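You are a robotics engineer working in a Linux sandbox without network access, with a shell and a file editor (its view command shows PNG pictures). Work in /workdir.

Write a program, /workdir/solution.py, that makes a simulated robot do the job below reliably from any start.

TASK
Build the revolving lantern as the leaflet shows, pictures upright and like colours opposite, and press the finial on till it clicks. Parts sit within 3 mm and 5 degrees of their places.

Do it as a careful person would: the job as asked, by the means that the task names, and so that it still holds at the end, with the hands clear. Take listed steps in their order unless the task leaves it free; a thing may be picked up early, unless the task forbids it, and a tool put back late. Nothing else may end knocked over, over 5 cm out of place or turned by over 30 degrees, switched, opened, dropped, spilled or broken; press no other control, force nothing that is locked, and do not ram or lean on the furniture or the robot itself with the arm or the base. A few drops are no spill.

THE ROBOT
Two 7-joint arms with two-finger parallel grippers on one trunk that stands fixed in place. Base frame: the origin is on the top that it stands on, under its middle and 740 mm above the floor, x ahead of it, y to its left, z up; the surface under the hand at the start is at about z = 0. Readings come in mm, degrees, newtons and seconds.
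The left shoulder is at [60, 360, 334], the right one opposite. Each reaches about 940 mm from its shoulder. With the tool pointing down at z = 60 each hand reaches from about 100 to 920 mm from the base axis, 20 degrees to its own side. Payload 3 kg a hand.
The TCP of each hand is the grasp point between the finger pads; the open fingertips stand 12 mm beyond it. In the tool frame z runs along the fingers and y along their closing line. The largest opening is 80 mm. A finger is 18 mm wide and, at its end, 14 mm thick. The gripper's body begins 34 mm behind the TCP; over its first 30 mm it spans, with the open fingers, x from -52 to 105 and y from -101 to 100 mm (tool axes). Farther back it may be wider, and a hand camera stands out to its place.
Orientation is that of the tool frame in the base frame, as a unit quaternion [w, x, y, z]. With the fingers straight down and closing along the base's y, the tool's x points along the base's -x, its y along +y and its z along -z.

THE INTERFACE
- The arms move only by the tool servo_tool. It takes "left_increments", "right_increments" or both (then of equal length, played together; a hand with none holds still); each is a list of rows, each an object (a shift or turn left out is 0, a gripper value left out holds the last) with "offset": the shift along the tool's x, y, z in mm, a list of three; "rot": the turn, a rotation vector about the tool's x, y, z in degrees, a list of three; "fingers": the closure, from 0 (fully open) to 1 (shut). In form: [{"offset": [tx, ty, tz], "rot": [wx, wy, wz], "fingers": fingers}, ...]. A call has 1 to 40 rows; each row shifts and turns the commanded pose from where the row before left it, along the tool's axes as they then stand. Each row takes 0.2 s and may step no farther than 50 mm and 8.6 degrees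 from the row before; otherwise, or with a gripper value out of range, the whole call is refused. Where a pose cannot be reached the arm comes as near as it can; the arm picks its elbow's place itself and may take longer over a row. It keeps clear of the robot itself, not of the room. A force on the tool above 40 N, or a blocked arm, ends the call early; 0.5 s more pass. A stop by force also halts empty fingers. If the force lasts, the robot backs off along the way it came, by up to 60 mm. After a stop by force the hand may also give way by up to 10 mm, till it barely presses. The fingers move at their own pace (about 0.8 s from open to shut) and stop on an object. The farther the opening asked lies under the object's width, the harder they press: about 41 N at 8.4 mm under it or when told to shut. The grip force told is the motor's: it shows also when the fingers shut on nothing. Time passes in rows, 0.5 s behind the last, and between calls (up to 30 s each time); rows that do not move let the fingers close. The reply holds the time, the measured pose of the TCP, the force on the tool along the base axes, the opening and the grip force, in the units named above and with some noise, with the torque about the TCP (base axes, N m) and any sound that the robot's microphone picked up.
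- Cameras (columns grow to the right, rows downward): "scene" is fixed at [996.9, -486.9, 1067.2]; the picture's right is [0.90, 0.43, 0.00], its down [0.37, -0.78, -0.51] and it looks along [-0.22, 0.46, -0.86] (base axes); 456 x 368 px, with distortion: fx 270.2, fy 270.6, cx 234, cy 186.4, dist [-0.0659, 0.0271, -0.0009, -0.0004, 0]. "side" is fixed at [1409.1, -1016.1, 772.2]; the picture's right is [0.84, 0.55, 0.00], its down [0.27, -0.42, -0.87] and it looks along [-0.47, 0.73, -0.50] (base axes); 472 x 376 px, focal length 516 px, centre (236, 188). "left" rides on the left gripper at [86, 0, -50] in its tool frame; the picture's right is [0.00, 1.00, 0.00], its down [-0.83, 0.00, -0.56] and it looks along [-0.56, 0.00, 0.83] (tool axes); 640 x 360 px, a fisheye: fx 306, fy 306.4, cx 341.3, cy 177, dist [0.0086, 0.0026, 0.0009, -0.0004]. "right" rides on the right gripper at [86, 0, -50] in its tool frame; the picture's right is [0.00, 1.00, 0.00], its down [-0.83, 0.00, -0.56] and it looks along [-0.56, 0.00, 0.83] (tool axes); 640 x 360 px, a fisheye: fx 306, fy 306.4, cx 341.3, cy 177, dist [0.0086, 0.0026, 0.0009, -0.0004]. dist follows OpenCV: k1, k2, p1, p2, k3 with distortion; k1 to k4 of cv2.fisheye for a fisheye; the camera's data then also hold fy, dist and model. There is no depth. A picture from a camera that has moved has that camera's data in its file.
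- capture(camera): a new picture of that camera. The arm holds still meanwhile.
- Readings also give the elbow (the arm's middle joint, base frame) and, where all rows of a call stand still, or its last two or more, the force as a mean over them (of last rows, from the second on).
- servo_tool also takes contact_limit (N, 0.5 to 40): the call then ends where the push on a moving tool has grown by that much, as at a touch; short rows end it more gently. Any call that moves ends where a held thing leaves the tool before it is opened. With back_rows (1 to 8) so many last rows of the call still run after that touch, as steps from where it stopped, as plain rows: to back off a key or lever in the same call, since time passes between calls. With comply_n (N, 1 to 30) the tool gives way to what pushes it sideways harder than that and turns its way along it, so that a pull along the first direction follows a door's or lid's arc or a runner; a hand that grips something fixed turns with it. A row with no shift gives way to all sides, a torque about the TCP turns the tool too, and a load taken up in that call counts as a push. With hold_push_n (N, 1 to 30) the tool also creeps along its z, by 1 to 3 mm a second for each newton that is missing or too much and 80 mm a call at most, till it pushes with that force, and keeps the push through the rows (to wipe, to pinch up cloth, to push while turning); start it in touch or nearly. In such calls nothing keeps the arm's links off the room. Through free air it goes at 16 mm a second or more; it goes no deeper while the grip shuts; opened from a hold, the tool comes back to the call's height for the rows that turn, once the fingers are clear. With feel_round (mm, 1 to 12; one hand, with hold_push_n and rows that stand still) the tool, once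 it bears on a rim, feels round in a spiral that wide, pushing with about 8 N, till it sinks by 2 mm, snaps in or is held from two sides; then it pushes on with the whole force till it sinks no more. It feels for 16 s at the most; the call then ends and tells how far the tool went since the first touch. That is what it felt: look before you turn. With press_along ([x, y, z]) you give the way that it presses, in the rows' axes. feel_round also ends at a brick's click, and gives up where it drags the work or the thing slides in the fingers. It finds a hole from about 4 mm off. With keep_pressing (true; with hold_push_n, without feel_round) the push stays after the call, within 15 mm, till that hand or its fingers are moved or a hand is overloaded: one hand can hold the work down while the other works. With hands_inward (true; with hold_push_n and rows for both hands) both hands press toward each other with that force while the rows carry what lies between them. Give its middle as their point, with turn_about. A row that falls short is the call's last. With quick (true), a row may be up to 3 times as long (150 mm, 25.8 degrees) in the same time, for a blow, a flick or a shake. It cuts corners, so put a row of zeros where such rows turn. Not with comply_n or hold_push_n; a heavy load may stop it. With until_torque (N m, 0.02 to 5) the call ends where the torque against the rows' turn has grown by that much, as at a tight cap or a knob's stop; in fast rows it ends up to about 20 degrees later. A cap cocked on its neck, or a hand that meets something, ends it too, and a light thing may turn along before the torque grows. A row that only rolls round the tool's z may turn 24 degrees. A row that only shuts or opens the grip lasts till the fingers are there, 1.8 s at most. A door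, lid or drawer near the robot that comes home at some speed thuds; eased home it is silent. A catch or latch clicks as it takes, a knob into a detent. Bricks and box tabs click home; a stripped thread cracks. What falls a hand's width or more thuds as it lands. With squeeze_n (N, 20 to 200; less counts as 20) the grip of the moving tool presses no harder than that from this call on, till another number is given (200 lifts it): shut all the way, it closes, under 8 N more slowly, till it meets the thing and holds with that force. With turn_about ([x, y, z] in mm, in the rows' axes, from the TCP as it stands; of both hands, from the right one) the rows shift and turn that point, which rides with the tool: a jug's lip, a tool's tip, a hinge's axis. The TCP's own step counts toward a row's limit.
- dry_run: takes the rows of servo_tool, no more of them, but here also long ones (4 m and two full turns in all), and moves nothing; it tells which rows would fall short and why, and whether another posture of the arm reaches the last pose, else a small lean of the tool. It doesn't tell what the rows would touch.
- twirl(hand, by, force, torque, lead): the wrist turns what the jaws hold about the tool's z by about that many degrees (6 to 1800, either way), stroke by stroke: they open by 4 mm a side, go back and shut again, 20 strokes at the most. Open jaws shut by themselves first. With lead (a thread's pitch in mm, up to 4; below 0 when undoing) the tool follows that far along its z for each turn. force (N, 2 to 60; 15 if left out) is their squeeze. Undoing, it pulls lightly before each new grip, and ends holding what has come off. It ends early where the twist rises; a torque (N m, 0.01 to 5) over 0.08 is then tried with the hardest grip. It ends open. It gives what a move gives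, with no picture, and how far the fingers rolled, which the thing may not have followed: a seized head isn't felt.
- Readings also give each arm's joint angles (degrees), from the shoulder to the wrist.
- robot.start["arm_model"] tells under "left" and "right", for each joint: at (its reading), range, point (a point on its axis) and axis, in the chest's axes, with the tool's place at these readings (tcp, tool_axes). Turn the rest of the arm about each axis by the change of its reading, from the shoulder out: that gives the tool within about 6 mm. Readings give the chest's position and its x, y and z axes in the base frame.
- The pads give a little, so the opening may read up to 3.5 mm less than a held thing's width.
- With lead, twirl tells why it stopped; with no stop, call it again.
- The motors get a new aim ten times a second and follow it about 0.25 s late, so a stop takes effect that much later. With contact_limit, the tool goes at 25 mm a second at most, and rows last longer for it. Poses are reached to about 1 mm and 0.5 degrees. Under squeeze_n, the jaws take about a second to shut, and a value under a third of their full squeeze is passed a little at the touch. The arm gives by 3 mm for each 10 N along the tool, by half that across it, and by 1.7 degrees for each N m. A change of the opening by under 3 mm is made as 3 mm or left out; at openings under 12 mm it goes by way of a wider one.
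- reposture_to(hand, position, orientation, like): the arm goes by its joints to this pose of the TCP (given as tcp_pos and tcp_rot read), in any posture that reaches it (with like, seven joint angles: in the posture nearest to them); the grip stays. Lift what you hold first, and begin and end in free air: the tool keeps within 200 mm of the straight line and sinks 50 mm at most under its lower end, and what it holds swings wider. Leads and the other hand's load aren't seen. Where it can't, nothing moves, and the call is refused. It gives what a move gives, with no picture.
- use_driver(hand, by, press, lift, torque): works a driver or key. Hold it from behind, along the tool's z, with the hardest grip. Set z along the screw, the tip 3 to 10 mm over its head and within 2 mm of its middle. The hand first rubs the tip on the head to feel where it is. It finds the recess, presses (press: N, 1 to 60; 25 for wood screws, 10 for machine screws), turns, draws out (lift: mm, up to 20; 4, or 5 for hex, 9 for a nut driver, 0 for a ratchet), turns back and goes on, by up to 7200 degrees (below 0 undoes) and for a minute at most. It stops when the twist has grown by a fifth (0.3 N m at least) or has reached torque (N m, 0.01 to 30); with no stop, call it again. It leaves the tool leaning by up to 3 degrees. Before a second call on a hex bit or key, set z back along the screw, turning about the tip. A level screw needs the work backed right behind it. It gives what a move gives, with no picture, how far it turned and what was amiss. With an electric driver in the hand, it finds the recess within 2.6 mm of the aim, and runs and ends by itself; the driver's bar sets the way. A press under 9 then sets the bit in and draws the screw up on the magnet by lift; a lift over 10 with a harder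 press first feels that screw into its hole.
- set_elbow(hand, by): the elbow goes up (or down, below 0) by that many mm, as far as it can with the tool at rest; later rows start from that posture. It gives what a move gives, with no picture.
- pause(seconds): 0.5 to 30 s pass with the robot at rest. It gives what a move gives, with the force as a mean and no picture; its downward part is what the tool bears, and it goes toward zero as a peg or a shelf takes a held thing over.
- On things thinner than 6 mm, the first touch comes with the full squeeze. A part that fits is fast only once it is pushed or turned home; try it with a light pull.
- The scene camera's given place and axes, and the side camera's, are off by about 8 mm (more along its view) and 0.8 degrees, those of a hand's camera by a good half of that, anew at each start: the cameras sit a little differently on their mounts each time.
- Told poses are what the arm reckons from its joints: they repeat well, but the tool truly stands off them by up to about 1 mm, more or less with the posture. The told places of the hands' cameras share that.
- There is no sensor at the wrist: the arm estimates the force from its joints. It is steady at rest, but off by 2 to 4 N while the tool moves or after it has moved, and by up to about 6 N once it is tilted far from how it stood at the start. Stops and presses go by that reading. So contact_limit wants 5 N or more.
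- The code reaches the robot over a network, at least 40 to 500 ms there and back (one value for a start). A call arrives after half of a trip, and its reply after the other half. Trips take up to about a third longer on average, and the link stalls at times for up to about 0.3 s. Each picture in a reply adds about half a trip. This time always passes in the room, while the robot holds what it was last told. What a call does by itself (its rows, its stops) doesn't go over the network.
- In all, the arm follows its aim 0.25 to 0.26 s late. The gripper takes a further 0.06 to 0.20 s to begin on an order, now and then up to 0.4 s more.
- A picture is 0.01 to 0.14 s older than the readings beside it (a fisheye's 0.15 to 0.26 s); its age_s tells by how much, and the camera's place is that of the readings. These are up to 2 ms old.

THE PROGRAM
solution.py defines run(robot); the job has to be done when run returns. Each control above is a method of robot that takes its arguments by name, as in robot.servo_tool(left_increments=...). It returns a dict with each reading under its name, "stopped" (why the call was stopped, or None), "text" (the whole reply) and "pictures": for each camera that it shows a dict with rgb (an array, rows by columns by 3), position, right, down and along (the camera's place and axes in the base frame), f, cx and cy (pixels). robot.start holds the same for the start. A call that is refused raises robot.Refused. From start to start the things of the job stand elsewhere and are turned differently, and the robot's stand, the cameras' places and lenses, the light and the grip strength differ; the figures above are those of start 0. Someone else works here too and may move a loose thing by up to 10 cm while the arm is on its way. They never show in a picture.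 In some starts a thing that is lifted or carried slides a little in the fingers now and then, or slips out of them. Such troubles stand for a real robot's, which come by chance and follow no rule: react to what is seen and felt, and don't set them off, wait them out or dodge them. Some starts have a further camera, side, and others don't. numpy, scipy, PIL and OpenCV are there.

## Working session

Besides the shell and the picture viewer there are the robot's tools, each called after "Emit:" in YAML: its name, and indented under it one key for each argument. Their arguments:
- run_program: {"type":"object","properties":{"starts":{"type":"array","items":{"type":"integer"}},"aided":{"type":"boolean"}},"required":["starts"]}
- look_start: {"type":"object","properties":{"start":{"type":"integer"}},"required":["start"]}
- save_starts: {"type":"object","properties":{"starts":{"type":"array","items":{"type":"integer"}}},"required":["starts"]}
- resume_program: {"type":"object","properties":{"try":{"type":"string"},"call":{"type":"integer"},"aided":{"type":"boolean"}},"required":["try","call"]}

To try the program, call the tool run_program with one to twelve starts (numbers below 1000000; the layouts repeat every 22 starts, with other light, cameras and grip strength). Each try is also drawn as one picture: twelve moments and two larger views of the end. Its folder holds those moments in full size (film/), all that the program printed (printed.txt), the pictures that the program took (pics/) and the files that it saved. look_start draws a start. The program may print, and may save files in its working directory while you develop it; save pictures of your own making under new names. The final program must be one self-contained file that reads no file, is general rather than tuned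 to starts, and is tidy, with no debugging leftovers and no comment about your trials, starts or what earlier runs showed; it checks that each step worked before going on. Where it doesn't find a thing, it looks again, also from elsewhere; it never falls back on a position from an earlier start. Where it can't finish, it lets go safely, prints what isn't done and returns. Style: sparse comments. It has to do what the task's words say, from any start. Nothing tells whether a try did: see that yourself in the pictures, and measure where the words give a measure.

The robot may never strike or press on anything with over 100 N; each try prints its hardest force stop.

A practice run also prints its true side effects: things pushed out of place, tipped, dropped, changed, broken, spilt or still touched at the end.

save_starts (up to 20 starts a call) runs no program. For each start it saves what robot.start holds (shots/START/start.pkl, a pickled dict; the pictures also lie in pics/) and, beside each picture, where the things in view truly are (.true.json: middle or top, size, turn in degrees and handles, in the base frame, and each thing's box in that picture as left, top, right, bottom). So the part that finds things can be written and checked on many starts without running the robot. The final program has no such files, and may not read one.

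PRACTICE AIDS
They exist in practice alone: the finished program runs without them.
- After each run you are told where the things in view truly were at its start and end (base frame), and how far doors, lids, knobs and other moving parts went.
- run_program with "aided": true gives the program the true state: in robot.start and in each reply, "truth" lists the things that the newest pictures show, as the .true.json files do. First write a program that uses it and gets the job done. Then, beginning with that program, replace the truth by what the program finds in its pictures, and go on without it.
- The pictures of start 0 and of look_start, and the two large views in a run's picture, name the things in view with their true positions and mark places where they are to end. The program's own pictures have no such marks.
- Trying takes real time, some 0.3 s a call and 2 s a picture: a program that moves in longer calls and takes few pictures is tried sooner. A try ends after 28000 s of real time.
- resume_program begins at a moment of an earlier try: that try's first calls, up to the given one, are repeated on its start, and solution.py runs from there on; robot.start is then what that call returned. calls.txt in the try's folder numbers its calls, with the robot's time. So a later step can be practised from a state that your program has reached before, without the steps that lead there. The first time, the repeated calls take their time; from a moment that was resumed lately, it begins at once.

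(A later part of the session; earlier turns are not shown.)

```bash
cd /workdir && ls -la . src dev && wc -l src/*.py dev/*.py
```

```text
.:
total 100
drwxr-xr-x  9 agent agent  4096 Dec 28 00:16 .
drwxr-xr-x 22 root  root   4096 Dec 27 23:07 ..
drwxr-xr-x  2 agent agent  4096 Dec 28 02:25 dev
drwxr-xr-x  2 agent agent  4096 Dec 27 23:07 pics
drwxr-xr-x 34 agent agent  4096 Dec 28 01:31 runs
drwxr-xr-x 26 agent agent  4096 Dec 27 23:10 shots
-rw-r--r--  1 agent agent 60420 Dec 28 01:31 solution.py
drwxr-xr-x  2 agent agent  4096 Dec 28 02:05 src
drwxr-xr-x  3 agent agent  4096 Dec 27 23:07 start0
drwxr-xr-x  2 agent agent  4096 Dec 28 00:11 view

dev:
total 188
drwxr-xr-x 2 agent agent 4096 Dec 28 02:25 .
drwxr-xr-x 9 agent agent 4096 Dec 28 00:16 ..
-rw-r--r-- 1 agent agent  693 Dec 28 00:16 build.py
-rw-r--r-- 1 agent agent  472 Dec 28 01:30 cp.py
-rw-r--r-- 1 agent agent  813 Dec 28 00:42 data.py
-rw-r--r-- 1 agent agent  658 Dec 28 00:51 det.py
-rw-r--r-- 1 agent agent  747 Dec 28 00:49 det2.py
-rw-r--r-- 1 agent agent 1314 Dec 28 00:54 det3.py
-rw-r--r-- 1 agent agent 1484 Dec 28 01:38 dims.py
-rw-r--r-- 1 agent agent  974 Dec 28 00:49 draw.py
-rw-r--r-- 1 agent agent 3157 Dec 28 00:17 feas.py
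-rw-r--r-- 1 agent agent 2157 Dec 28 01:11 feas2.py
-rw-r--r-- 1 agent agent 1388 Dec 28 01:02 feas3.py
-rw-r--r-- 1 agent agent 1110 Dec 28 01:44 feas4.py
-rw-r--r-- 1 agent agent 1421 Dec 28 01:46 feas5.py
-rw-r--r-- 1 agent agent 1393 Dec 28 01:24 fv.py
-rw-r--r-- 1 agent agent 2725 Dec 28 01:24 hooks.py
-rw-r--r-- 1 agent agent 2041 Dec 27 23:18 kin.py
-rwxr-xr-x 1 agent agent  239 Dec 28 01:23 lg.sh
-rw-r--r-- 1 agent agent 2283 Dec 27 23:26 lib0.py
-rw-r--r-- 1 agent agent  449 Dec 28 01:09 load.py
-rw-r--r-- 1 agent agent  450 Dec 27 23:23 m1.py
-rw-r--r-- 1 agent agent  595 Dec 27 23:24 m2.py
-rw-r--r-- 1 agent agent 1055 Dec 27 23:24 m3.py
-rw-r--r-- 1 agent agent  322 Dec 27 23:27 m4.py
-rw-r--r-- 1 agent agent  710 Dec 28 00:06 m5.py
-rw-r--r-- 1 agent agent 1816 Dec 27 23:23 meas.py
-rwxr-xr-x 1 agent agent  306 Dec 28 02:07 mk.sh
-rw-r--r-- 1 agent agent 3108 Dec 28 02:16 mock.py
-rw-r--r-- 1 agent agent  843 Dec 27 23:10 montage.py
-rw-r--r-- 1 agent agent 1292 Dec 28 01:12 plan1.py
-rw-r--r-- 1 agent agent  513 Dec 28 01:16 res.py
-rw-r--r-- 1 agent agent  613 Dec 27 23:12 show.py
-rw-r--r-- 1 agent agent  144 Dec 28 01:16 sub.py
-rw-r--r-- 1 agent agent  902 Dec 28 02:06 t1.py
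-rw-r--r-- 1 agent agent  917 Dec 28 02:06 t2.py
-rw-r--r-- 1 agent agent  337 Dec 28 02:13 t3.py
-rw-r--r-- 1 agent agent  362 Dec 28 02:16 t4.py
-rw-r--r-- 1 agent agent  864 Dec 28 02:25 t5.py
-rw-r--r-- 1 agent agent  958 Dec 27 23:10 tab.py
-rw-r--r-- 1 agent agent  171 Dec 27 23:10 tab2.py
-rw-r--r-- 1 agent agent 1209 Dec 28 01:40 top.py
-rw-r--r-- 1 agent agent 4098 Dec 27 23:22 vis.py
-rw-r--r-- 1 agent agent 1373 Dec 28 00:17 world0.py
-rw-r--r-- 1 agent agent 1156 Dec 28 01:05 x1.py
-rw-r--r-- 1 agent agent 1527 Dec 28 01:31 x2.py

src:
total 112
drwxr-xr-x 2 agent agent  4096 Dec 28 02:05 .
drwxr-xr-x 9 agent agent  4096 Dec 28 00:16 ..
-rw-r--r-- 1 agent agent  1825 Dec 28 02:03 a_geom.py
-rw-r--r-- 1 agent agent  8738 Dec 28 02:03 b_arm.py
-rw-r--r-- 1 agent agent  2493 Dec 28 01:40 c_parts.py
-rw-r--r-- 1 agent agent  7193 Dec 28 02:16 d_view.py
-rw-r--r-- 1 agent agent  5574 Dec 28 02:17 e_find.py
-rw-r--r-- 1 agent agent  6775 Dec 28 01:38 f_fit.py
-rw-r--r-- 1 agent agent  5433 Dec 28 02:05 g_scene.py
-rw-r--r-- 1 agent agent  4721 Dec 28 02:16 h_plan.py
-rw-r--r-- 1 agent agent  6633 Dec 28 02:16 i_body.py
-rw-r--r-- 1 agent agent 12463 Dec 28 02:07 j_build.py
-rw-r--r-- 1 agent agent 19159 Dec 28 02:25 k_builder.py
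    79 src/a_geom.py
   167 src/b_arm.py
    58 src/c_parts.py
   153 src/d_view.py
    96 src/e_find.py
   128 src/f_fit.py
   102 src/g_scene.py
    96 src/h_plan.py
   145 src/i_body.py
   245 src/j_build.py
   359 src/k_builder.py
    15 dev/build.py
    10 dev/cp.py
    17 dev/data.py
    12 dev/det.py
    13 dev/det2.py
    25 dev/det3.py
    22 dev/dims.py
    18 dev/draw.py
    58 dev/feas.py
    35 dev/feas2.py
    24 dev/feas3.py
    20 dev/feas4.py
    27 dev/feas5.py
    26 dev/fv.py
    42 dev/hooks.py
    39 dev/kin.py
    44 dev/lib0.py
     9 dev/load.py
     9 dev/m1.py
     9 dev/m2.py
    21 dev/m3.py
     8 dev/m4.py
    17 dev/m5.py
    35 dev/meas.py
    57 dev/mock.py
    17 dev/montage.py
    21 dev/plan1.py
     8 dev/res.py
    14 dev/show.py
     2 dev/sub.py
    16 dev/t1.py
    17 dev/t2.py
    11 dev/t3.py
     9 dev/t4.py
    13 dev/t5.py
    19 dev/tab.py
     4 dev/tab2.py
    17 dev/top.py
    71 dev/vis.py
    25 dev/world0.py
    22 dev/x1.py
    29 dev/x2.py
  2555 total
```

```bash
cd /workdir && cat src/a_geom.py src/b_arm.py src/c_parts.py
```

```text
"""Builds the revolving lantern with two arms and their hand cameras (mm, degrees, base frame)."""
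import itertools
from collections import namedtuple

import cv2
import numpy as np
from scipy.optimize import least_squares
from scipy.spatial.transform import Rotation

HANDS = ('right', 'left')
OTHER = {'right': 'left', 'left': 'right'}
UP = np.array([0., 0., 1.])


class Failed(Exception):
    """A step could not be done."""


class Missing(Failed):
    """A thing is not where it should be."""

    def __init__(self, name, how='is not where it was'):
        super().__init__(f'the {kind_of(name)} {how}')
        self.name = name


# ---------------------------------------------------------------- poses

def pose(x=0., y=0., z=0., yaw=0., pitch=0., roll=0.):
    T = np.eye(4)
    T[:3, :3] = Rotation.from_euler('ZYX', [yaw, pitch, roll], degrees=True).as_matrix()
    T[:3, 3] = x, y, z
    return T


def twist(d):
    T = np.eye(4)
    T[:3, :3] = Rotation.from_rotvec(d[3:], degrees=True).as_matrix()
    T[:3, 3] = d[:3]
    return T


def moved(T, shift):
    T = np.array(T)
    T[..., :3, 3] += shift
    return T


def apply(T, points):
    return np.asarray(points, float) @ T[:3, :3].T + T[:3, 3]


def inv(T):
    return np.linalg.inv(T)


def unit(v):
    return v / (np.linalg.norm(v, axis=-1, keepdims=True) + 1e-12)


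def dot(a, b):
    return (a * b).sum(-1)


def yaw_of(T):
    return np.degrees(np.arctan2(T[1, 0], T[0, 0]))


def lean_of(T):
    return np.degrees(np.arccos(np.clip(T[2, 2], -1, 1)))


def rotvec(R):
    return Rotation.from_matrix(R).as_rotvec(degrees=True)


def tool_pose(point, heading, tilt=0., spin=0.):
    """Fingers leaning by tilt toward heading; with no spin the camera rides on the upper side."""
    return pose(*point, heading, 180 - tilt) @ pose(yaw=180 + spin)


# ---------------------------------------------------------------- arm model

LINKS = ((0, 0, 0), (0, 0, -90), (0, 316, 90), (82.5, 0, 90), (-82.5, 384, -90), (0, 0, 90), (88, 0, 90))
TOOL_LENGTH = 207.
STRAIGHT_ELBOW = np.arctan2(82.5, 316) + np.arctan2(82.5, 384)


class Arm:
    def __init__(self, hand, chest):
        self.hand = hand
        s = self.side = 1 if hand == 'right' else -1
        self.shoulder = np.array(chest, float) + [60, -360 * s, 0]
        self.signs = np.array([s, 1, s, -1, s, -1, s])
        self.zero = np.array([0, 0, 0, 0, 0, 180, 0])
        self.low = np.radians([-156, -92, -156, -166, -156, 10, -45 * s - 154])
        self.high = np.radians([156, 92, 156, -35, 156, 200, -45 * s + 154])
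        # Balls (x, y, z, radius) that cover the links, by the frame that they ride on.
        self.link_balls = {
            2: [(0, 0, -190, 75), (0, 0, -100, 75), (40, 0, -20, 85)],
            3: [(0, 0, 45, 75), (0, 0, -45, 75), (-70, 50, 0, 78)],
            4: [(0, 0, -275, 64), (0, 0, -228, 64), (0, 60 * s, -185, 44), (0, 80 * s, -150, 37),
                (0, 85 * s, -120, 36), (0, 85 * s, -90, 37), (0, 85 * s, -55, 44), (0, 82 * s, 0, 57),
                (0, 38 * s, 0, 57), (0, -6 * s, 0, 57)],
            7: [(0, 0, -228, 54), (0, 0, -190, 54)]}
        body = [(x, y, -46, 15) for x in (-11, 11) for y in np.linspace(-90, 90, 13)]
        body += [(0, y, -70, 27) for y in np.linspace(-79, 79, 9)]
        body += [(0, y, -90, 28) for y in np.linspace(-77, 77, 7)]
        body += [(x, y, -62, 18) for x in (-16, 16) for y in (-30, -10, 10, 30)]
        body += [(-42, y, z, 14) for y in (-8, 8) for z in (-53, -71)]
        body += [(x, y, z, 15) for x in (85, 100) for y in (-7, 7) for z in (-58, -73)]
        body += [(40, 0, -88, 20), (62, 0, -80, 20), (0, 0, -128, 50), (0, 0, -155, 50),
                 (0, -68 * s, -134, 33), (0, 65 * s, -120, 18), (0, 90 * s, -120, 18)]
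        self.body_balls = np.array(body, float)

    def from_readings(self, angles):
        return np.radians(self.zero + self.signs * np.array(angles, float))

    def to_readings(self, q):
        return ((np.degrees(q) - self.zero) * self.signs).tolist()

    def frames(self, q):
        q = np.atleast_2d(q)
        T, out = moved(np.eye(4), self.shoulder), []
        for (a, d, alpha), angle in zip(LINKS, q.T):
            turn = np.tile(np.eye(4), (len(q), 1, 1))
            turn[:, 0, 0] = turn[:, 1, 1] = np.cos(angle)
            turn[:, 1, 0] = np.sin(angle)
            turn[:, 0, 1] = -turn[:, 1, 0]
            turn[:, 2, 3] = d
            T = T @ pose(a, roll=alpha) @ turn
            out.append(T)
        return np.stack(out + [T @ pose(z=TOOL_LENGTH, yaw=180)], 1)

    def allows(self, q):
        return ((q > self.low) & (q < self.high)).all(-1)

    def may_reach(self, T):
        flange = T[:, :3, 3] - TOOL_LENGTH * T[:, :3, 2] - self.shoulder
        along = dot(flange, T[:, :3, 2])
        return np.hypot(np.sqrt(np.abs(dot(flange, flange) - along**2)) - 88, along) < 718

    def solve(self, T, swivel):
        """Joints for tool poses T with the elbow swung sideways by swivel; nan where out of reach."""
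        upper, fore = np.hypot(316, 82.5), np.hypot(384, 82.5)
        axis = T[:, :3, 2]
        flange = T[:, :3, 3] - TOOL_LENGTH * axis - self.shoulder
        forearm = unit(flange) - .5 * UP
        swivel = np.radians(swivel)[:, None]
        for _ in range(12):
            wrist = flange - 88 * unit(forearm - dot(forearm, axis)[:, None] * axis)
            d = np.linalg.norm(wrist, axis=1, keepdims=True)
            u = wrist / d
            across = unit(np.cross(UP, u))
            v = np.cos(swivel) * np.cross(u, across) + np.sin(swivel) * across
            rise = np.arccos(np.clip((upper**2 + d**2 - fore**2) / (2 * upper * d), -1, 1)) + np.arctan2(82.5, 316)
            fall = np.arccos(np.clip((fore**2 + d**2 - upper**2) / (2 * fore * d), -1, 1)) + np.arctan2(82.5, 384)
            forearm = np.cos(fall) * u - np.sin(fall) * v
        z3, x3 = np.cos(rise) * u + np.sin(rise) * v, np.sin(rise) * u - np.cos(rise) * v
        back = np.where(dot(z3[:, :2], u[:, :2]) < 0, -1, 1)
        q = np.zeros((len(T), 7))
        q[:, 0] = np.arctan2(back * z3[:, 1], back * z3[:, 0])
        q[:, 1] = back * np.arccos(z3[:, 2])
        local = np.einsum('nji,nj->ni', self.frames(q)[:, 2, :3, :3], x3)
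        q[:, 2] = np.arctan2(local[:, 1], local[:, 0])
        q[:, 3] = -(rise + fall)[:, 0]
        R = self.frames(q)[:, 3, :3, :3].transpose(0, 2, 1) @ T[:, :3, :3]
        q[:, 4] = np.arctan2(-R[:, 2, 2], R[:, 0, 2])
        q[:, 5] = np.arccos(np.clip(-R[:, 1, 2], -1, 1))
        middle = (self.low[6] + self.high[6]) / 2
        q[:, 6] = (np.arctan2(R[:, 1, 1], -R[:, 1, 0]) - middle + np.pi) % (2 * np.pi) - np.pi + middle
        miss = np.linalg.norm(self.frames(q)[:, 7, :3, 3] - T[:, :3, 3], axis=1)
        q[(miss > .5) | ~self.allows(q)] = np.nan
        return q

    def follow(self, q, T, steps):
        """Joints after a straight servo move from q to the tool poses T; nan where it falls short."""
        lost = np.isnan(q[:, 0])
        q = np.where(lost[:, None], (self.low + self.high) / 2, q)
        for left in list(range(steps, 0, -1)) + [1]:
            F = self.frames(q)
            axes, tcp = F[:, :7, :3, 2], F[:, 7, :3, 3]
            J = np.concatenate([np.cross(axes, tcp[:, None] - F[:, :7, :3, 3]) / 300, axes], 2)
            turn = np.radians(rotvec(T[:, :3, :3] @ F[:, 7, :3, :3].transpose(0, 2, 1)))
            error = np.hstack([(T[:, :3, 3] - tcp) / 300, turn])[..., None] / left
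            q = q + (J @ np.linalg.solve(J.transpose(0, 2, 1) @ J + 1e-5 * np.eye(6), error))[..., 0]
            lost |= ~self.allows(q)
        q[lost | (np.abs(error).max((1, 2)) > .02)] = np.nan
        return q

    def hand_balls(self, gap):
        rows = [(x, 7, z, 6.5) for x in (-3, 3) for z in (5.5, -3)] + [(0, 11, -14, 10), (0, 15, -26, 11)]
        fingers = [(x, s * (gap / 2 + y), z, r) for x, y, z, r in rows for s in (-1, 1)]
        return np.vstack([fingers, self.body_balls])

    def balls(self, q, tool_balls=None):
        F = self.frames(q)
        parts = list(self.link_balls.items()) + ([] if tool_balls is None else [(7, tool_balls)])
        return np.concatenate([placed_balls(F[:, i], np.array(b, float)) for i, b in parts], 1)


def placed_balls(T, balls):
    centres = balls[:, :3] @ T[:, :3, :3].transpose(0, 2, 1) + T[:, None, :3, 3]
    return np.concatenate([centres, np.broadcast_to(balls[:, 3:], centres.shape[:2] + (1,))], 2)


Solid = namedtuple('Solid', 'form pose half paint')


def clearances(solids, balls, cap=60.):
    """Gap between each ball (x, y, z, radius) and the nearest solid."""
    flat = np.ascontiguousarray(balls.reshape(-1, 4).T, np.float32)
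    best = np.full(flat.shape[1], cap, np.float32)
    low, high = (flat[:3] - flat[3]).min(1, initial=1e6) - cap, (flat[:3] + flat[3]).max(1, initial=-1e6) + cap
    for s in solids:
        R, origin = s.pose[:3, :3].astype(np.float32), s.pose[:3, 3:].astype(np.float32)
        extent = np.abs(R) @ s.half
        if (origin[:, 0] + extent < low).any() or (origin[:, 0] - extent > high).any():
            continue
        d = np.abs(R.T @ (flat[:3] - origin)) - s.half[:, None].astype(np.float32)
        near = np.flatnonzero(np.maximum(np.maximum(d[0], d[1]), d[2]) - flat[3] < best)
        r = 0 if s.form == 'box' else s.half[0]
        x, y, z = d[0, near] + r, d[1, near] + r, d[2, near]
        side = np.hypot(np.maximum(x, 0), np.maximum(y, 0)) + np.minimum(np.maximum(x, y), 0) - r
        full = np.hypot(np.maximum(side, 0), np.maximum(z, 0)) + np.minimum(np.maximum(side, z), 0)
        if s.form == 'ball':
            full = np.sqrt(x * x + y * y + (z + r)**2) - r
        best[near] = np.minimum(best[near], full - flat[3, near])
    return best.reshape(balls.shape[:-1])


def cast(solids, eye, rays):
    """Distance along each ray to each solid; inf where it misses."""
    out = np.full((len(solids), len(rays)), np.inf)
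    for row, s in zip(out, solids):
        o, d = (eye - s.pose[:3, 3]) @ s.pose[:3, :3], rays @ s.pose[:3, :3] + 1e-12
        enter, leave = ((-np.sign(d) * s.half - o) / d).max(1), ((np.sign(d) * s.half - o) / d).min(1)
        if s.form != 'box':
            n = 2 if s.form == 'rod' else 3
            a, b = dot(d[:, :n], d[:, :n]), d[:, :n] @ o[:n]
            root = b * b - a * (o[:n] @ o[:n] - s.half[0]**2)
            half = np.sign(root) * np.sqrt(np.abs(root))
            enter, leave = np.maximum(enter, (-b - half) / a), np.minimum(leave, (-b + half) / a)
        hit = (enter < leave) & (enter > 0)
        row[hit] = enter[hit]
    return out


# ---------------------------------------------------------------- parts

def box(hx, hy, z0, z1, x=0., y=0., paint=None):
    return Solid('box', pose(x, y, (z0 + z1) / 2), np.array([hx, hy, (z1 - z0) / 2]), paint)


def rod(r, z0, z1, paint=None):
    return box(r, r, z0, z1, paint=paint)._replace(form='rod')


def ball(r, z, paint=None):
    return box(r, r, z - r, z + r, paint=paint)._replace(form='ball')


def slope(x0, z0, x1, z1, half_width, paint=None):
    T = pose((x0 + x1) / 2, 0, (z0 + z1) / 2, pitch=np.degrees(np.arctan2(x1 - x0, z1 - z0)))
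    return Solid('box', T, np.array([2, half_width, np.hypot(x1 - x0, z1 - z0) / 2]), paint)


CORNERS = ((53, 53), (-53, 53), (-53, -53), (53, -53))
POST_SLOTS = (-40, 0, 40, 80)
PANEL_SLOTS = (-54, -18, 18, 54)

# A part has its origin in the middle of its lowest face; the outlines of painted solids are looked for.
SHAPES = {
    'base': [box(70, 70, 0, 18, paint='lacquer'), rod(24.5, 18, 21.8, 'lacquer'), rod(24.5, 21.8, 22, 'gold')]
    + [box(4.5, 4.5, 18, 18.05, x, y, 'dark') for x, y in CORNERS],
    'light': [rod(20, 0, 16.5), rod(20, 16.5, 18, 'ivory'), rod(3.3, 18, 18.05, 'dark')],
    'spindle': [rod(3, 0, 81, 'wood'), rod(7, 12, 27, 'wood')],
    'drum': [rod(34, 0, 54), rod(33, 54, 54.1, 'fan'), rod(7, 54, 72, 'red')],
    'post': [box(4, 4, 1, 127, paint='wood'), box(3, 3, 127, 132), box(8, 8, 11, 121, paint='wood')],
    'panel': [box(48, 2, 0, 109, paint='print'), box(48, 2, 108.9, 109.05, paint='red')],
    'frame': [box(70, 16.85, 0, 12, 0, s, 'lacquer') for s in (-53.15, 53.15)]
    + [box(16.85, 70, 0, 12, s, 0, 'lacquer') for s in (-53.15, 53.15)]
    + [box(4.8, 4.8, 12, 12.05, x, y, 'dark') for x, y in CORNERS],
    'roof': [box(35, 35, 0, 10), box(63, 63, 10, 12.8, paint='green'), box(50, 50, 12, 19, paint='green'),
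             box(31, 31, 19, 29, paint='green'), box(13, 13, 36, 53, paint='red'), rod(3, 53, 61, 'gold')],
    'finial': [ball(10.5, 9.5, 'wood'), ball(6.5, 23.5, 'wood')],
    'post stand': [box(100, 30, 0, 18, paint='wood')],
    'panel stand': [box(45, 75, 0, 26, paint='wood')],
    'unknown': [box(260, 1200, 0, 270, 700)],
    'leaflet': [slope(95, 1, -55, 264, 210, 'paper'), slope(-94, 0, -57, 262, 128),
                box(96, 210, 0, 4, paint='paper')],
}


def kind_of(name):
    return name.split('#')[0]


def placed(T, solids):
    return [s._replace(pose=T @ s.pose) for s in solids]


def solids_of(name, T):
    return placed(T, SHAPES[kind_of(name)])
```

```bash
cd /workdir && cat src/d_view.py src/e_find.py src/f_fit.py src/g_scene.py
```

```text
# ---------------------------------------------------------------- pictures

def ramp(x, start, end):
    return np.clip((x - start) / (end - start), 0, 1)


def likeness(paint, rgb):
    """How well colours, given relative to the table's grey, match a paint (0 to 1)."""
    r, g, b = np.moveaxis(np.maximum(rgb, .05), -1, 0)
    warm, blue, bright = np.log(r / g), np.log(b / g), np.maximum(r, g)
    if paint in ('red', 'lacquer'):
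        return ramp(warm, .4, .75) * ramp(blue, -.35, -.2) * ramp(bright, .3, .45)
    if paint == 'green':
        return ramp(warm, -.15, -.35)
    if paint in ('wood', 'gold', 'fan'):
        return ramp(blue, -.1, -.22) * ramp(warm, 0, .08) * ramp(warm, .8, .55)
    if paint == 'cream':
        return ramp(bright, 1.15, 1.4) * ramp(blue, -.02, -.06) * ramp(warm, .2, .1)
    if paint == 'ivory':
        return ramp(blue, -.04, -.09) * ramp(warm, .18, .11) * ramp(bright, .5, .7)
    if paint == 'colour':
        return ramp(np.hypot(warm, blue), .2, .3)
    if paint == 'white':
        return ramp(np.minimum(g, b), .85, 1.3)
    if paint == 'dark':
        return ramp(bright, .95, .65)
    if paint == 'print':
        return np.maximum(ramp(warm, .25, .4), ramp(blue, -.5, -.65))
    return ramp(np.hypot(warm, blue), .2, .1) * ramp(bright, .5, .7)


class View:
    """A picture from a hand's fisheye camera."""

    def __init__(self, picture, hand, tool, gap):
        self.hand, self.tool, self.rgb = hand, tool, picture['rgb']
        self.told = np.eye(4)
        self.told[:3, :3] = Rotation.from_matrix(
            np.array([picture['right'], picture['down'], picture['along']], float).T).as_matrix()
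        self.told[:3, 3] = picture['position']
        self.pose = self.told
        self.focal = np.array([picture['f'], picture.get('fy', picture['f'])])
        self.centre = np.array([picture['cx'], picture['cy']])
        self.lens = np.r_[picture['dist'][3::-1], 1]
        self.size = np.array(self.rgb.shape[1::-1])
        self.fingers = placed(tool, [s for y in (-1, 1) for s in (
            box(9.5, 8, -8, 13, 0, y * (gap / 2 + 7.5)), box(11, 14, -36, -8, 0, y * (gap / 2 + 15)))])
        self.image, self.maps = None, {}

    @property
    def eye(self):
        return self.pose[:3, 3]

    def project(self, points):
        X = (points - self.eye) @ self.pose[:3, :3]
        r = np.hypot(X[..., 0], X[..., 1]) + 1e-9
        angle = np.minimum(np.arctan2(r, X[..., 2]), 1.5)
        return X[..., :2] * (angle * np.polyval(self.lens, angle**2) / r)[..., None] * self.focal + self.centre

    def local_rays(self, pixels):
        x = (pixels - self.centre) / self.focal
        angle = radius = np.linalg.norm(x, axis=-1) + 1e-9
        for _ in range(4):
            angle = radius / np.polyval(self.lens, angle**2)
        return np.concatenate([x * (np.sin(angle) / radius)[..., None], np.cos(angle)[..., None]], -1)

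    def rays(self, pixels):
        return self.local_rays(pixels) @ self.pose[:3, :3].T

    def shows(self, pixels, margin=3):
        inside = ((pixels > margin) & (pixels < self.size - 1 - margin)).all(-1)
        return inside & (np.linalg.norm((pixels - self.centre) / self.focal, axis=-1) < 1.04)

    def sees(self, points, solids=(), slack=3.):
        distance = np.linalg.norm(points - self.eye, axis=1)
        first = cast(self.fingers + list(solids), self.eye, unit(points - self.eye)).min(0)
        return self.shows(self.project(points)) & (first > distance - slack)

    def read(self, image, pixels):
        pixels = pixels.astype(np.float32)
        return cv2.remap(image, pixels[..., 0], pixels[..., 1], cv2.INTER_LINEAR, borderMode=cv2.BORDER_REPLICATE)

    def colours(self, points):
        return self.read(self.image, self.project(points)[None])[0]

    def balance(self, grey):
        """Scales the colours by the table's grey, or by the one given if too little of the table shows."""
        table = grid(np.arange(660, 930, 10), np.arange(-550, 450, 10), [0])
        pixels = self.project(table)
        seen = self.read(self.rgb, pixels[None])[0][self.sees(table)].astype(float)
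        seen = seen[np.ptp(seen, axis=1) < .2 * seen.max(1)]
        if len(seen) > 150:
            grey = np.median(seen, 0)
        self.image = cv2.GaussianBlur((self.rgb / grey).astype(np.float32), (0, 0), .6)
        return grey

    def map(self, paint):
        if paint not in self.maps:
            self.maps[paint] = likeness(paint, self.image).astype(np.float32)
        return self.maps[paint]


def grid(*axes):
    return np.array(list(itertools.product(*axes)), float)


def ray_miss(p1, r1, p2, r2):
    """How far two rays pass each other (about in pixels), and how far along each they do."""
    n = np.cross(r1, r2)
    square, apart = dot(n, n) + 1e-12, p2 - p1
    d1, d2 = dot(np.cross(apart, r2), n) / square, dot(np.cross(apart, r1), n) / square
    return 300 * dot(apart, n) / np.sqrt(square) / np.hypot(d1, d2), d1, d2


def calibrate(views):
    """How each camera really sits on its hand, from the features that the views share."""
    sift, features = cv2.SIFT_create(contrastThreshold=.015, enable_precise_upscale=True), []
    for v in views:
        points, marks = sift.detectAndCompute(cv2.cvtColor(v.rgb, cv2.COLOR_RGB2GRAY), None)
        small = np.array([p.size < 8 for p in points])
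        features.append((v.local_rays(np.array([p.pt for p in points])[small]),
                         np.sqrt(marks / marks.sum(1, keepdims=True))[small]))
    told, pairs = np.array([v.told for v in views]), []
    for i, j in itertools.combinations(range(len(views)), 2):
        (a, marks_a), (b, marks_b) = features[i], features[j]
        unlike = np.sqrt(np.maximum(0, 2 - 2 * marks_a @ marks_b.T))
        m, n = np.nonzero(unlike < .6)
        miss, d1, d2 = ray_miss(told[i, :3, 3], a[m] @ told[i, :3, :3].T, told[j, :3, 3], b[n] @ told[j, :3, :3].T)
        off = (np.abs(miss) > 8) | (np.minimum(d1, d2) < 120)
        unlike[m[off], n[off]] = 2
        best, (first, second) = unlike.argmin(1), np.partition(unlike, 1, 1)[:, :2].T
        sure = (first < .45) & (first < .75 * second) & (unlike.argmin(0)[best] == np.arange(len(a)))
        pairs += [(i, j, *a[k], *b[best[k]]) for k in np.flatnonzero(sure)]
    pairs = np.array(pairs)
    i, j = pairs[:, :2].T.astype(int)
    hands = [HANDS.index(v.hand) for v in views]
    spread = np.array([[5, 5, 5, .5, .5, .5]] * 2 + [[.4, .4, .4, .04, .04, .04]] * len(views))

    def residuals(x, scale):
        d = x.reshape(-1, 6) * spread
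        d = d[hands] + d[2:]
        eyes = told[:, :3, 3] + (told[:, :3, :3] @ d[:, :3, None])[..., 0]
        R = told[:, :3, :3] @ Rotation.from_rotvec(d[:, 3:], degrees=True).as_matrix()
        miss = ray_miss(eyes[i], np.einsum('nab,nb->na', R[i], pairs[:, 2:5]),
                        eyes[j], np.einsum('nab,nb->na', R[j], pairs[:, 5:8]))[0]
        return np.r_[np.sign(miss) * np.sqrt(np.log1p((miss / scale)**2)) * scale / .4, x]

    x = np.zeros(spread.size)
    for scale in (3, 1, .5):
        x = least_squares(residuals, x, args=(scale,), max_nfev=8).x
    return {hand: twist(d) for hand, d in zip(HANDS, x.reshape(-1, 6) * spread)}


# ---------------------------------------------------------------- finding parts

def spots(paint, weight, z, points):
    return [(paint, z, x, y, weight / len(points)) for x, y in points]


def circle(r, n=12, x=0.):
    a = np.arange(n) * 2 * np.pi / n
    return np.c_[x + r * np.cos(a), r * np.sin(a)]


def outline(hx, hy, n=5):
    t = np.linspace(-.85, .85, n)
    return np.vstack([grid(t * hx, (-hy, hy)), grid((-hx, hx), t * hy)])


# Turns to try, and the colours expected (weight over 0) or not (under 0) around a part on the table.
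PROBES = {
    'base': (range(0, 90, 5), spots('red', .5, 18, outline(63, 63)) + spots('red', .5, 18, outline(30, 30, 3))
             + spots('red', -.7, 18, outline(82, 82))),
    'frame': (range(0, 90, 5), spots('red', .5, 24, outline(62, 62)) + spots('red', .5, 24, outline(43, 43))
              + spots('red', -.6, 24, outline(82, 82)) + spots('red', -.6, 24, outline(15, 15, 2))),
    'roof': (range(0, 90, 5), spots('green', .7, 12, outline(57, 57)) + spots('red', .3, 54, circle(7, 6))
             + spots('green', -.7, 12, outline(71, 71))),
    'light': ([0], spots('cream', 1, 18, np.vstack([circle(9), circle(16)])) + spots('cream', -1, 18, circle(27))),
    'drum': ([0], spots('fan', .7, 54, circle(24, 17)) + spots('red', .5, 72, circle(3, 4))
             + spots('fan', -.5, 54, circle(41, 17))),
    'finial': (range(0, 360, 15), spots('wood', .5, 10, circle(7, 8)) + spots('wood', .5, 6, circle(3.5, 6, 13))
               + spots('wood', -.8, 10, circle(28, 16, 4)) + spots('wood', -.4, 10, circle(15, 8)[2:7])
               + spots('red', -1, 10, circle(16, 8, 4)) + spots('green', -1, 10, circle(16, 8, 4))),
    'post stand': (range(0, 360, 3), spots('wood', .7, 18, outline(94, 24, 7))
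                   + spots('wood', .3, 120, grid(POST_SLOTS, [0])) + spots('wood', -.7, 18, outline(110, 40, 7))),
    'panel stand': (range(0, 180, 4), spots('print', .4, 110, grid((-40, -20, 0, 20, 40), PANEL_SLOTS))
                    + spots('print', .6, 54, grid((-40, -20, 0, 20, 40), PANEL_SLOTS))
                    + spots('print', -.7, 110, outline(60, 68)) + spots('red', -.5, 18, outline(30, 36))),
    'leaflet': (np.arange(-21, 21.1, 1.5), [p for inset, weight in ((6, .5), (-6, -.5)) for p in
                spots('white', weight, 2, grid([96 - inset], np.linspace(-200, 200, 21)))
                + spots('white', weight, 2, grid(range(-10, 91, 10), (inset - 210, 210 - inset)))]),
}


class Maps:
    """Several views laid over each other on level planes."""
    CELL, MARGIN = 2, 130

    def __init__(self, views, solids, x_range=(440, 960), y_range=(-720, 1000)):
        self.views, self.solids, self.layers, self.planes = views, solids, {}, {}
        self.xs, self.ys = (np.arange(*r, self.CELL, dtype=np.float32) for r in (x_range, y_range))
        self.depths = []
        for v in views:
            pixels = np.stack(np.meshgrid(*(np.arange(0, n + 4, 4.) for n in v.size)), -1)
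            depth = cast(v.fingers + solids, v.eye, v.rays(pixels.reshape(-1, 2))).min(0).reshape(pixels.shape[:2])
            self.depths.append(np.where(v.shows(pixels), np.minimum(depth, 650), 0).astype(np.float32))

    def layer(self, paint, z):
        if z not in self.planes:
            points = np.stack(np.meshgrid(self.xs, self.ys, [z]), -1)[:, :, 0]
            self.planes[z] = []
            for v, depth in zip(self.views, self.depths):
                pixels, distance = v.project(points).astype(np.float32), np.linalg.norm(points - v.eye, axis=-1)
                weight = (v.read(depth, pixels / 4) > distance - 5) * np.minimum(300 / distance, 1)
                self.planes[z].append((pixels, weight.astype(np.float32)))
        if (paint, z) not in self.layers:
            total = sum(v.read(v.map(paint), p) * w for v, (p, w) in zip(self.views, self.planes[z]))
            mean = total / (sum(w for _, w in self.planes[z]) + .1)
            self.layers[paint, z] = np.pad(cv2.GaussianBlur(mean, (0, 0), .8), self.MARGIN)
        return self.layers[paint, z]

    def clutter(self):
        """Low blocks wherever something coloured shows beside the known things."""
        layer = self.layer('colour', 10)[self.MARGIN:-self.MARGIN, self.MARGIN:-self.MARGIN]
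        rows, columns = np.nonzero(cv2.erode(layer, np.ones((3, 3))) > .6)
        points = np.c_[self.xs[columns], self.ys[rows], np.full((len(rows), 2), [10, 0])]
        cells = np.unique(np.rint(points[clearances(self.solids, points) > 9, :2] / 16), axis=0) * 16
        return [box(10, 10, 0, 10, x, y) for x, y in cells]

    def find(self, kind, count=1, apart=40):
        """The best places for a part, as (score, pose on the table)."""
        yaws, probes = PROBES[kind]
        best = np.full((len(self.ys), len(self.xs)), -9, np.float32)
        turn = np.zeros_like(best)
        for yaw in yaws:
            score, R = np.zeros_like(best), pose(yaw=yaw)[:2, :2]
            for paint, z, x, y, weight in probes:
                i, j = np.rint(R @ [x, y] / self.CELL).astype(int) + self.MARGIN
                score = cv2.scaleAdd(self.layer(paint, z)[j:j + len(self.ys), i:i + len(self.xs)], weight, score)
            turn[score > best] = yaw
            best = np.maximum(best, score)
        found = []
        for _ in range(count):
            j, i = np.unravel_index(best.argmax(), best.shape)
            found.append((float(best[j, i]), pose(self.xs[i], self.ys[j], 0, turn[j, i])))
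            best[np.hypot(self.xs - self.xs[i], self.ys[:, None] - self.ys[j]) < apart] = -9
        return found


# ---------------------------------------------------------------- fitting outlines

def edges(solid, eye, step):
    """Points and directions along the lines that can form a solid's outline from the eye."""
    half, e, lines = solid.half, apply(inv(solid.pose), eye), []

    def line(middle, axis):
        n = int(np.clip(2 * half[axis] / step, 0, 50))
        t = (np.arange(n)[:, None] + .5) / max(n, 1) * 2 - 1
        lines.append((middle + t * half * np.eye(3)[axis], np.tile(np.eye(3)[axis], (n, 1))))

    def ring(middle, u, v, r):
        n = int(np.clip(6.3 * r / step, 12, 90))
        c, s = circle(1, n).T[:, :, None]
        lines.append((middle + r * (c * u + s * v), c * v - s * u))

    if solid.form == 'box':
        for axis, a, b in itertools.product(range(3), (-1, 1), (-1, 1)):
            corner = np.insert([a, b], axis, 0) * half
            if (corner * (e - corner) > 0).sum() in (1, 1 + (solid.paint == 'lacquer')):
                line(corner, axis)
    elif solid.form == 'rod':
        for z in (-half[2], half[2]):
            ring(z * UP, *np.eye(3)[:2], half[0])
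        spread = np.arccos(min(1, half[0] / np.hypot(*e[:2])))
        for a in np.arctan2(e[1], e[0]) + np.array([-spread, spread]):
            line(half * [np.cos(a), np.sin(a), 0], 2)
    else:
        u, k = unit(np.cross(e, [.3, .5, .8])), half[0]**2 / (e @ e)
        ring(k * e, u, np.cross(unit(e), u), half[0] * np.sqrt(1 - k))
    points, directions = (np.vstack(x) for x in zip(*lines or [(np.zeros((0, 3)),) * 2]))
    return apply(solid.pose, points), directions @ solid.pose[:3, :3].T


def paints_hit(solids, eye, rays):
    """Distances to the solids, and the paint that each ray meets; lacquer shows none at a grazing angle."""
    hits = cast(solids, eye, rays)
    first = np.where(np.isfinite(hits.min(0)), hits.argmin(0), -1)
    seen = np.array([s.paint or '' for s in solids] + [''])[first]
    for i in set(first[seen == 'lacquer']):
        s, at = solids[i], np.flatnonzero(first == i)
        face = (np.abs(apply(inv(s.pose), eye + rays[at] * hits[i, at, None])) - s.half).argmax(1)
        seen[at[(np.abs(dot(rays[at], s.pose[:3, :3].T[face])) < .36) & (s.form == 'box')]] = ''
    return hits, seen


def visible_outline(view, own, others):
    """Where a part's paints should end in a view: points, pixels, outward normals and paints."""
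    step = max(1., np.linalg.norm(own[0].pose[:3, 3] - view.eye) / 100)
    pieces = [edges(s, view.eye, step) + (s.paint,) for s in own if s.paint]
    points, directions = (np.vstack([p[i] for p in pieces]) for i in (0, 1))
    paints = np.concatenate([[p[2]] * len(p[0]) for p in pieces])
    pixels = view.project(points)
    normals = unit(view.project(points + .1 * directions) - pixels) @ [[0, 1], [-1, 0]]
    keep = view.shows(pixels, 6)
    points, pixels, normals, paints = points[keep], pixels[keep], normals[keep], paints[keep]
    distance, sides = np.linalg.norm(points - view.eye, axis=1), []
    for side in (-1, 1):
        rays = view.rays(pixels + side * 1.2 * normals)
        hits, seen = paints_hit(own + view.fingers + others, view.eye, rays)
        sides.append((seen == paints, hits.min(0) - distance, hits[len(own):].min(0) - distance))
    (in_a, depth_a, other_a), (in_b, depth_b, other_b) = sides
    keep = (in_a != in_b) & (np.abs(np.where(in_a, depth_a, depth_b)) < 12) & (np.minimum(other_a, other_b) > -4)
    keep &= np.where(in_a, depth_b, depth_a) > -6
    return points[keep], pixels[keep], (normals * np.where(in_a, 1, -1)[:, None])[keep], paints[keep]


def trace(view, pixels, normals, paints, reach):
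    """How far outward from the pixels each paint ends in the picture, and how surely."""
    steps = np.arange(-reach - 2, reach + 2.1, .5)
    lines = pixels[:, None] + steps[:, None] * normals[:, None]
    sideways = normals[:, None] @ [[0, 1], [-1, 0]]
    colours = np.mean([view.read(view.image, lines + k * sideways) for k in (-1, 0, 1)], 0)
    steep = np.linalg.norm(colours[:, 2:] - colours[:, :-2], axis=2)[:, 2:-2]
    before, peak, after = steep[:, :-2], steep[:, 1:-1], steep[:, 2:]
    gate = np.zeros_like(peak)
    for paint in set(paints):
        like = likeness(paint, colours[paints == paint])
        gate[paints == paint] = like[:, :-8] * (1 - (0 if paint == 'paper' else .9) * like[:, 8:])
    sure = gate * ramp(peak, .01, .08) * ((peak >= before) & (peak > after))
    best = (sure * np.sqrt(peak) * np.exp(-.7 * (steps[4:-4] / reach)**2)).argmax(1)
    at = np.arange(len(pixels)), best
    between = (before[at] - after[at]) / np.minimum(before[at] - 2 * peak[at] + after[at], -1e-6) / 4
    return steps[4:-4][best] + np.clip(between, -.25, .25), sure[at]


def leverage(T, points, gradients):
    """Change of the residuals with a small twist of the frame T."""
    g = gradients @ T[:3, :3]
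    return np.hstack([g, np.radians(np.cross(apply(inv(T), points), g))])


def outline_terms(view, own, others, reach):
    points, pixels, normals, paints = visible_outline(view, own, others)
    if not len(points):
        return np.zeros((0, 3)), np.zeros((0, 3)), np.zeros(0), np.zeros(0)
    gradients = np.stack([dot(view.project(points + .1 * e) - pixels, normals) * 10 for e in np.eye(3)], 1)
    return (points, gradients) + trace(view, pixels, normals, paints, reach)


def robust_solve(J, offsets, sure, prior, stiffness, reach):
    """The step that explains the offsets best; outliers count less and less."""
    x = np.zeros(J.shape[1])
    for scale in np.geomspace(reach, max(.5, reach / 5), 8):
        w = sure / (1 + ((offsets - J @ x) / scale)**2)**2
        x = np.linalg.solve(J.T * w @ J + np.diag(stiffness), J.T * w @ offsets - stiffness * prior)
    return x


def fit(views, shape, T, spread, others, pivot=None, reaches=(8, 4, 2)):
    """The pose of a part that matches its outline in the views, and the share of it that is found there.

    spread tells how far the part may be off T, as shifts and turns in the frame pivot."""
    pivot = T if pivot is None else pivot
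    total, stiffness = np.zeros(7), 1 / np.r_[np.maximum(spread, 1e-3), .3]**2
    for reach in reaches:
        frame = pivot @ twist(total[:6])
        terms = [outline_terms(v, placed(frame @ inv(pivot) @ T, shape), others, reach) for v in views]
        points, gradients, offsets, sure = (np.concatenate(x) for x in zip(*terms))
        if len(points) < 6:
            return T, 0.
        J, offsets = np.c_[leverage(frame, points, gradients), np.ones(len(points))], offsets - total[6]
        step = robust_solve(J, offsets, sure, total, stiffness, reach)
        total += step
    share = np.mean(np.minimum(1, 2 * sure) * (np.abs(offsets - J @ step) < 1))
    return pivot @ twist(total[:6]) @ inv(pivot) @ T, float(share)


# ---------------------------------------------------------------- the scene

FINIAL_REST = pose(z=10.5, pitch=109) @ pose(z=-9.5)
ON_TABLE = np.array([6, 6, 0, 0, 0, 6.])
# How far a part that rests somewhere may be off its assumed pose (shifts, then turns).
PLAY = {'frame': [6, 6, 3, 5, 5, 6], 'light': [6, 6, 0, 0, 0, 0], 'drum': [6, 6, 0, 0, 0, 0],
        'finial': [6, 6, 0, 0, 0, 20], 'post': [.3, .3, 0, 1, 1, 1], 'spindle': [.3, .3, 0, 1, 1, 0],
        'panel': [1.5, .8, 0, 2, 0, .7], 'leaflet': [10, 20, 0, 0, 0, 2]}
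LOOSE = ('base', 'frame', 'roof', 'post stand', 'panel stand', 'drum', 'light', 'finial')
SEATS = {'post stand': {'spindle': pose(-80, 0, 6), **{f'post#{i}': pose(x, 0, 7) for i, x in enumerate(POST_SLOTS)}},
         'panel stand': {f'panel#{i}': pose(0, y, 8) for i, y in enumerate(PANEL_SLOTS)}}
TABLE = box(1500, 1500, -50, 0)
FOUND = .25


class Scene:
    """The poses of all known things by name, and what each stands in or is built on."""

    def __init__(self):
        self.poses, self.carriers = {}, {}

    def copy(self):
        scene = Scene()
        scene.poses, scene.carriers = dict(self.poses), dict(self.carriers)
        return scene

    def riders(self, name):
        return [rider for rider, carrier in self.carriers.items() if carrier == name]

    def solids(self, but=()):
        return [s for name, T in self.poses.items() if name not in but for s in solids_of(name, T)]

    def move(self, name, T):
        if name not in self.poses:
            for rider, seat in SEATS.get(name, {}).items():
                self.poses[rider], self.carriers[rider] = seat, name
        change = T @ inv(self.poses.get(name, np.eye(4)))
        self.poses.update({rider: change @ self.poses[rider] for rider in self.riders(name)})
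        self.poses[name] = T

    def measure(self, name, views, start=None, reaches=(8, 4, 2)):
        kind, T = kind_of(name), self.poses[name] if start is None else start
        pivot = T @ inv(FINIAL_REST) if kind == 'finial' else T
        views = [v for v in views if np.linalg.norm(v.project(T[:3, 3]) - v.centre) < 400]
        if not views:
            return T, 0.
        return fit(views, SHAPES[kind], T, PLAY.get(kind, ON_TABLE), self.solids([name]), pivot, reaches)

    def find_leaflets(self, views):
        found = [self.measure('leaflet', views, T @ pose(yaw=facing), (12, 6, 3))
                 for _, T in Maps(views, [], (440, 720)).find('leaflet', 8) for facing in (0, 180)]
        kept = []
        for T, share in sorted(found, key=lambda f: -f[1]):
            if share > .42 and all(abs(T[1, 3] - other[1, 3]) > 420 for other in kept):
                kept.append(T)
        self.poses.update({f'leaflet#{i}': T for i, T in enumerate(kept)})
        return len(kept)

    def find(self, kind, views, maps):
        """Puts a loose part where it fits best, apart from the other things; tells how well it does."""
        best, others = (0., None), self.solids([kind] + self.riders(kind))
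        for score, T in maps.find(kind, 6 if kind == 'finial' else 2):
            if score < .4 or clearances(others, np.r_[T[:2, 3], 9, 9][None])[0] < -3:
                continue
            starts = {'frame': [T @ pose(z=12), T], 'finial': [T @ FINIAL_REST, T @ pose(8, yaw=180) @ FINIAL_REST]}
            for start in starts.get(kind, [T]):
                trial = self.copy()
                trial.move(kind, start)
                found, share = trial.measure(kind, views)
                best = max(best, (share * score, found), key=lambda b: b[0])
        if best[0] > FOUND:
            self.move(kind, best[1])
        return best[0]

    def yellowness(self, panel, views):
        points, solids = apply(self.poses[panel], grid(range(-36, 37, 6), (-2, 2), range(30, 101, 5))), self.solids()
        rgb = np.vstack([v.colours(points)[v.sees(points, solids, 1)] for v in views])
        return np.median(np.log((rgb[:, 1] + .02) / (rgb[:, 2] + .02)))

    def refine(self, views):
        """Moves things and camera mounts together till all outlines match; returns the mounts' change."""
        names = [n for n in self.poses if kind_of(n) in ('base', 'frame', 'roof', 'post stand', 'light')]
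        spread = np.r_[np.tile([2, 2, 2, .1, .1, .1], 2), np.ravel([PLAY.get(n, ON_TABLE) for n in names])]
        change = {hand: np.eye(4) for hand in HANDS}
        for reach in (3, 2):
            rows = []
            for (i, name), v in itertools.product(enumerate(names), views):
                T = self.poses[name]
                points, gradients, offsets, sure = outline_terms(v, solids_of(name, T), self.solids([name]), reach)
                J = np.zeros((len(points), len(spread) // 6, 6))
                J[:, HANDS.index(v.hand)], J[:, 2 + i] = -leverage(v.pose, points, gradients), leverage(T, points, gradients)
                rows.append((J.reshape(len(points), len(spread)), offsets, sure / 20))
            J, offsets, sure = (np.concatenate(x) for x in zip(*rows))
            steps = robust_solve(J, offsets, sure, 0, 1 / np.maximum(spread, 1e-3)**2, reach).reshape(-1, 6)
            for v in views:
                v.pose = v.pose @ twist(steps[HANDS.index(v.hand)])
            change = {hand: change[hand] @ twist(step) for hand, step in zip(HANDS, steps)}
            for name, step in zip(names, steps[2:]):
                self.move(name, self.poses[name] @ twist(step))
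        return change
```

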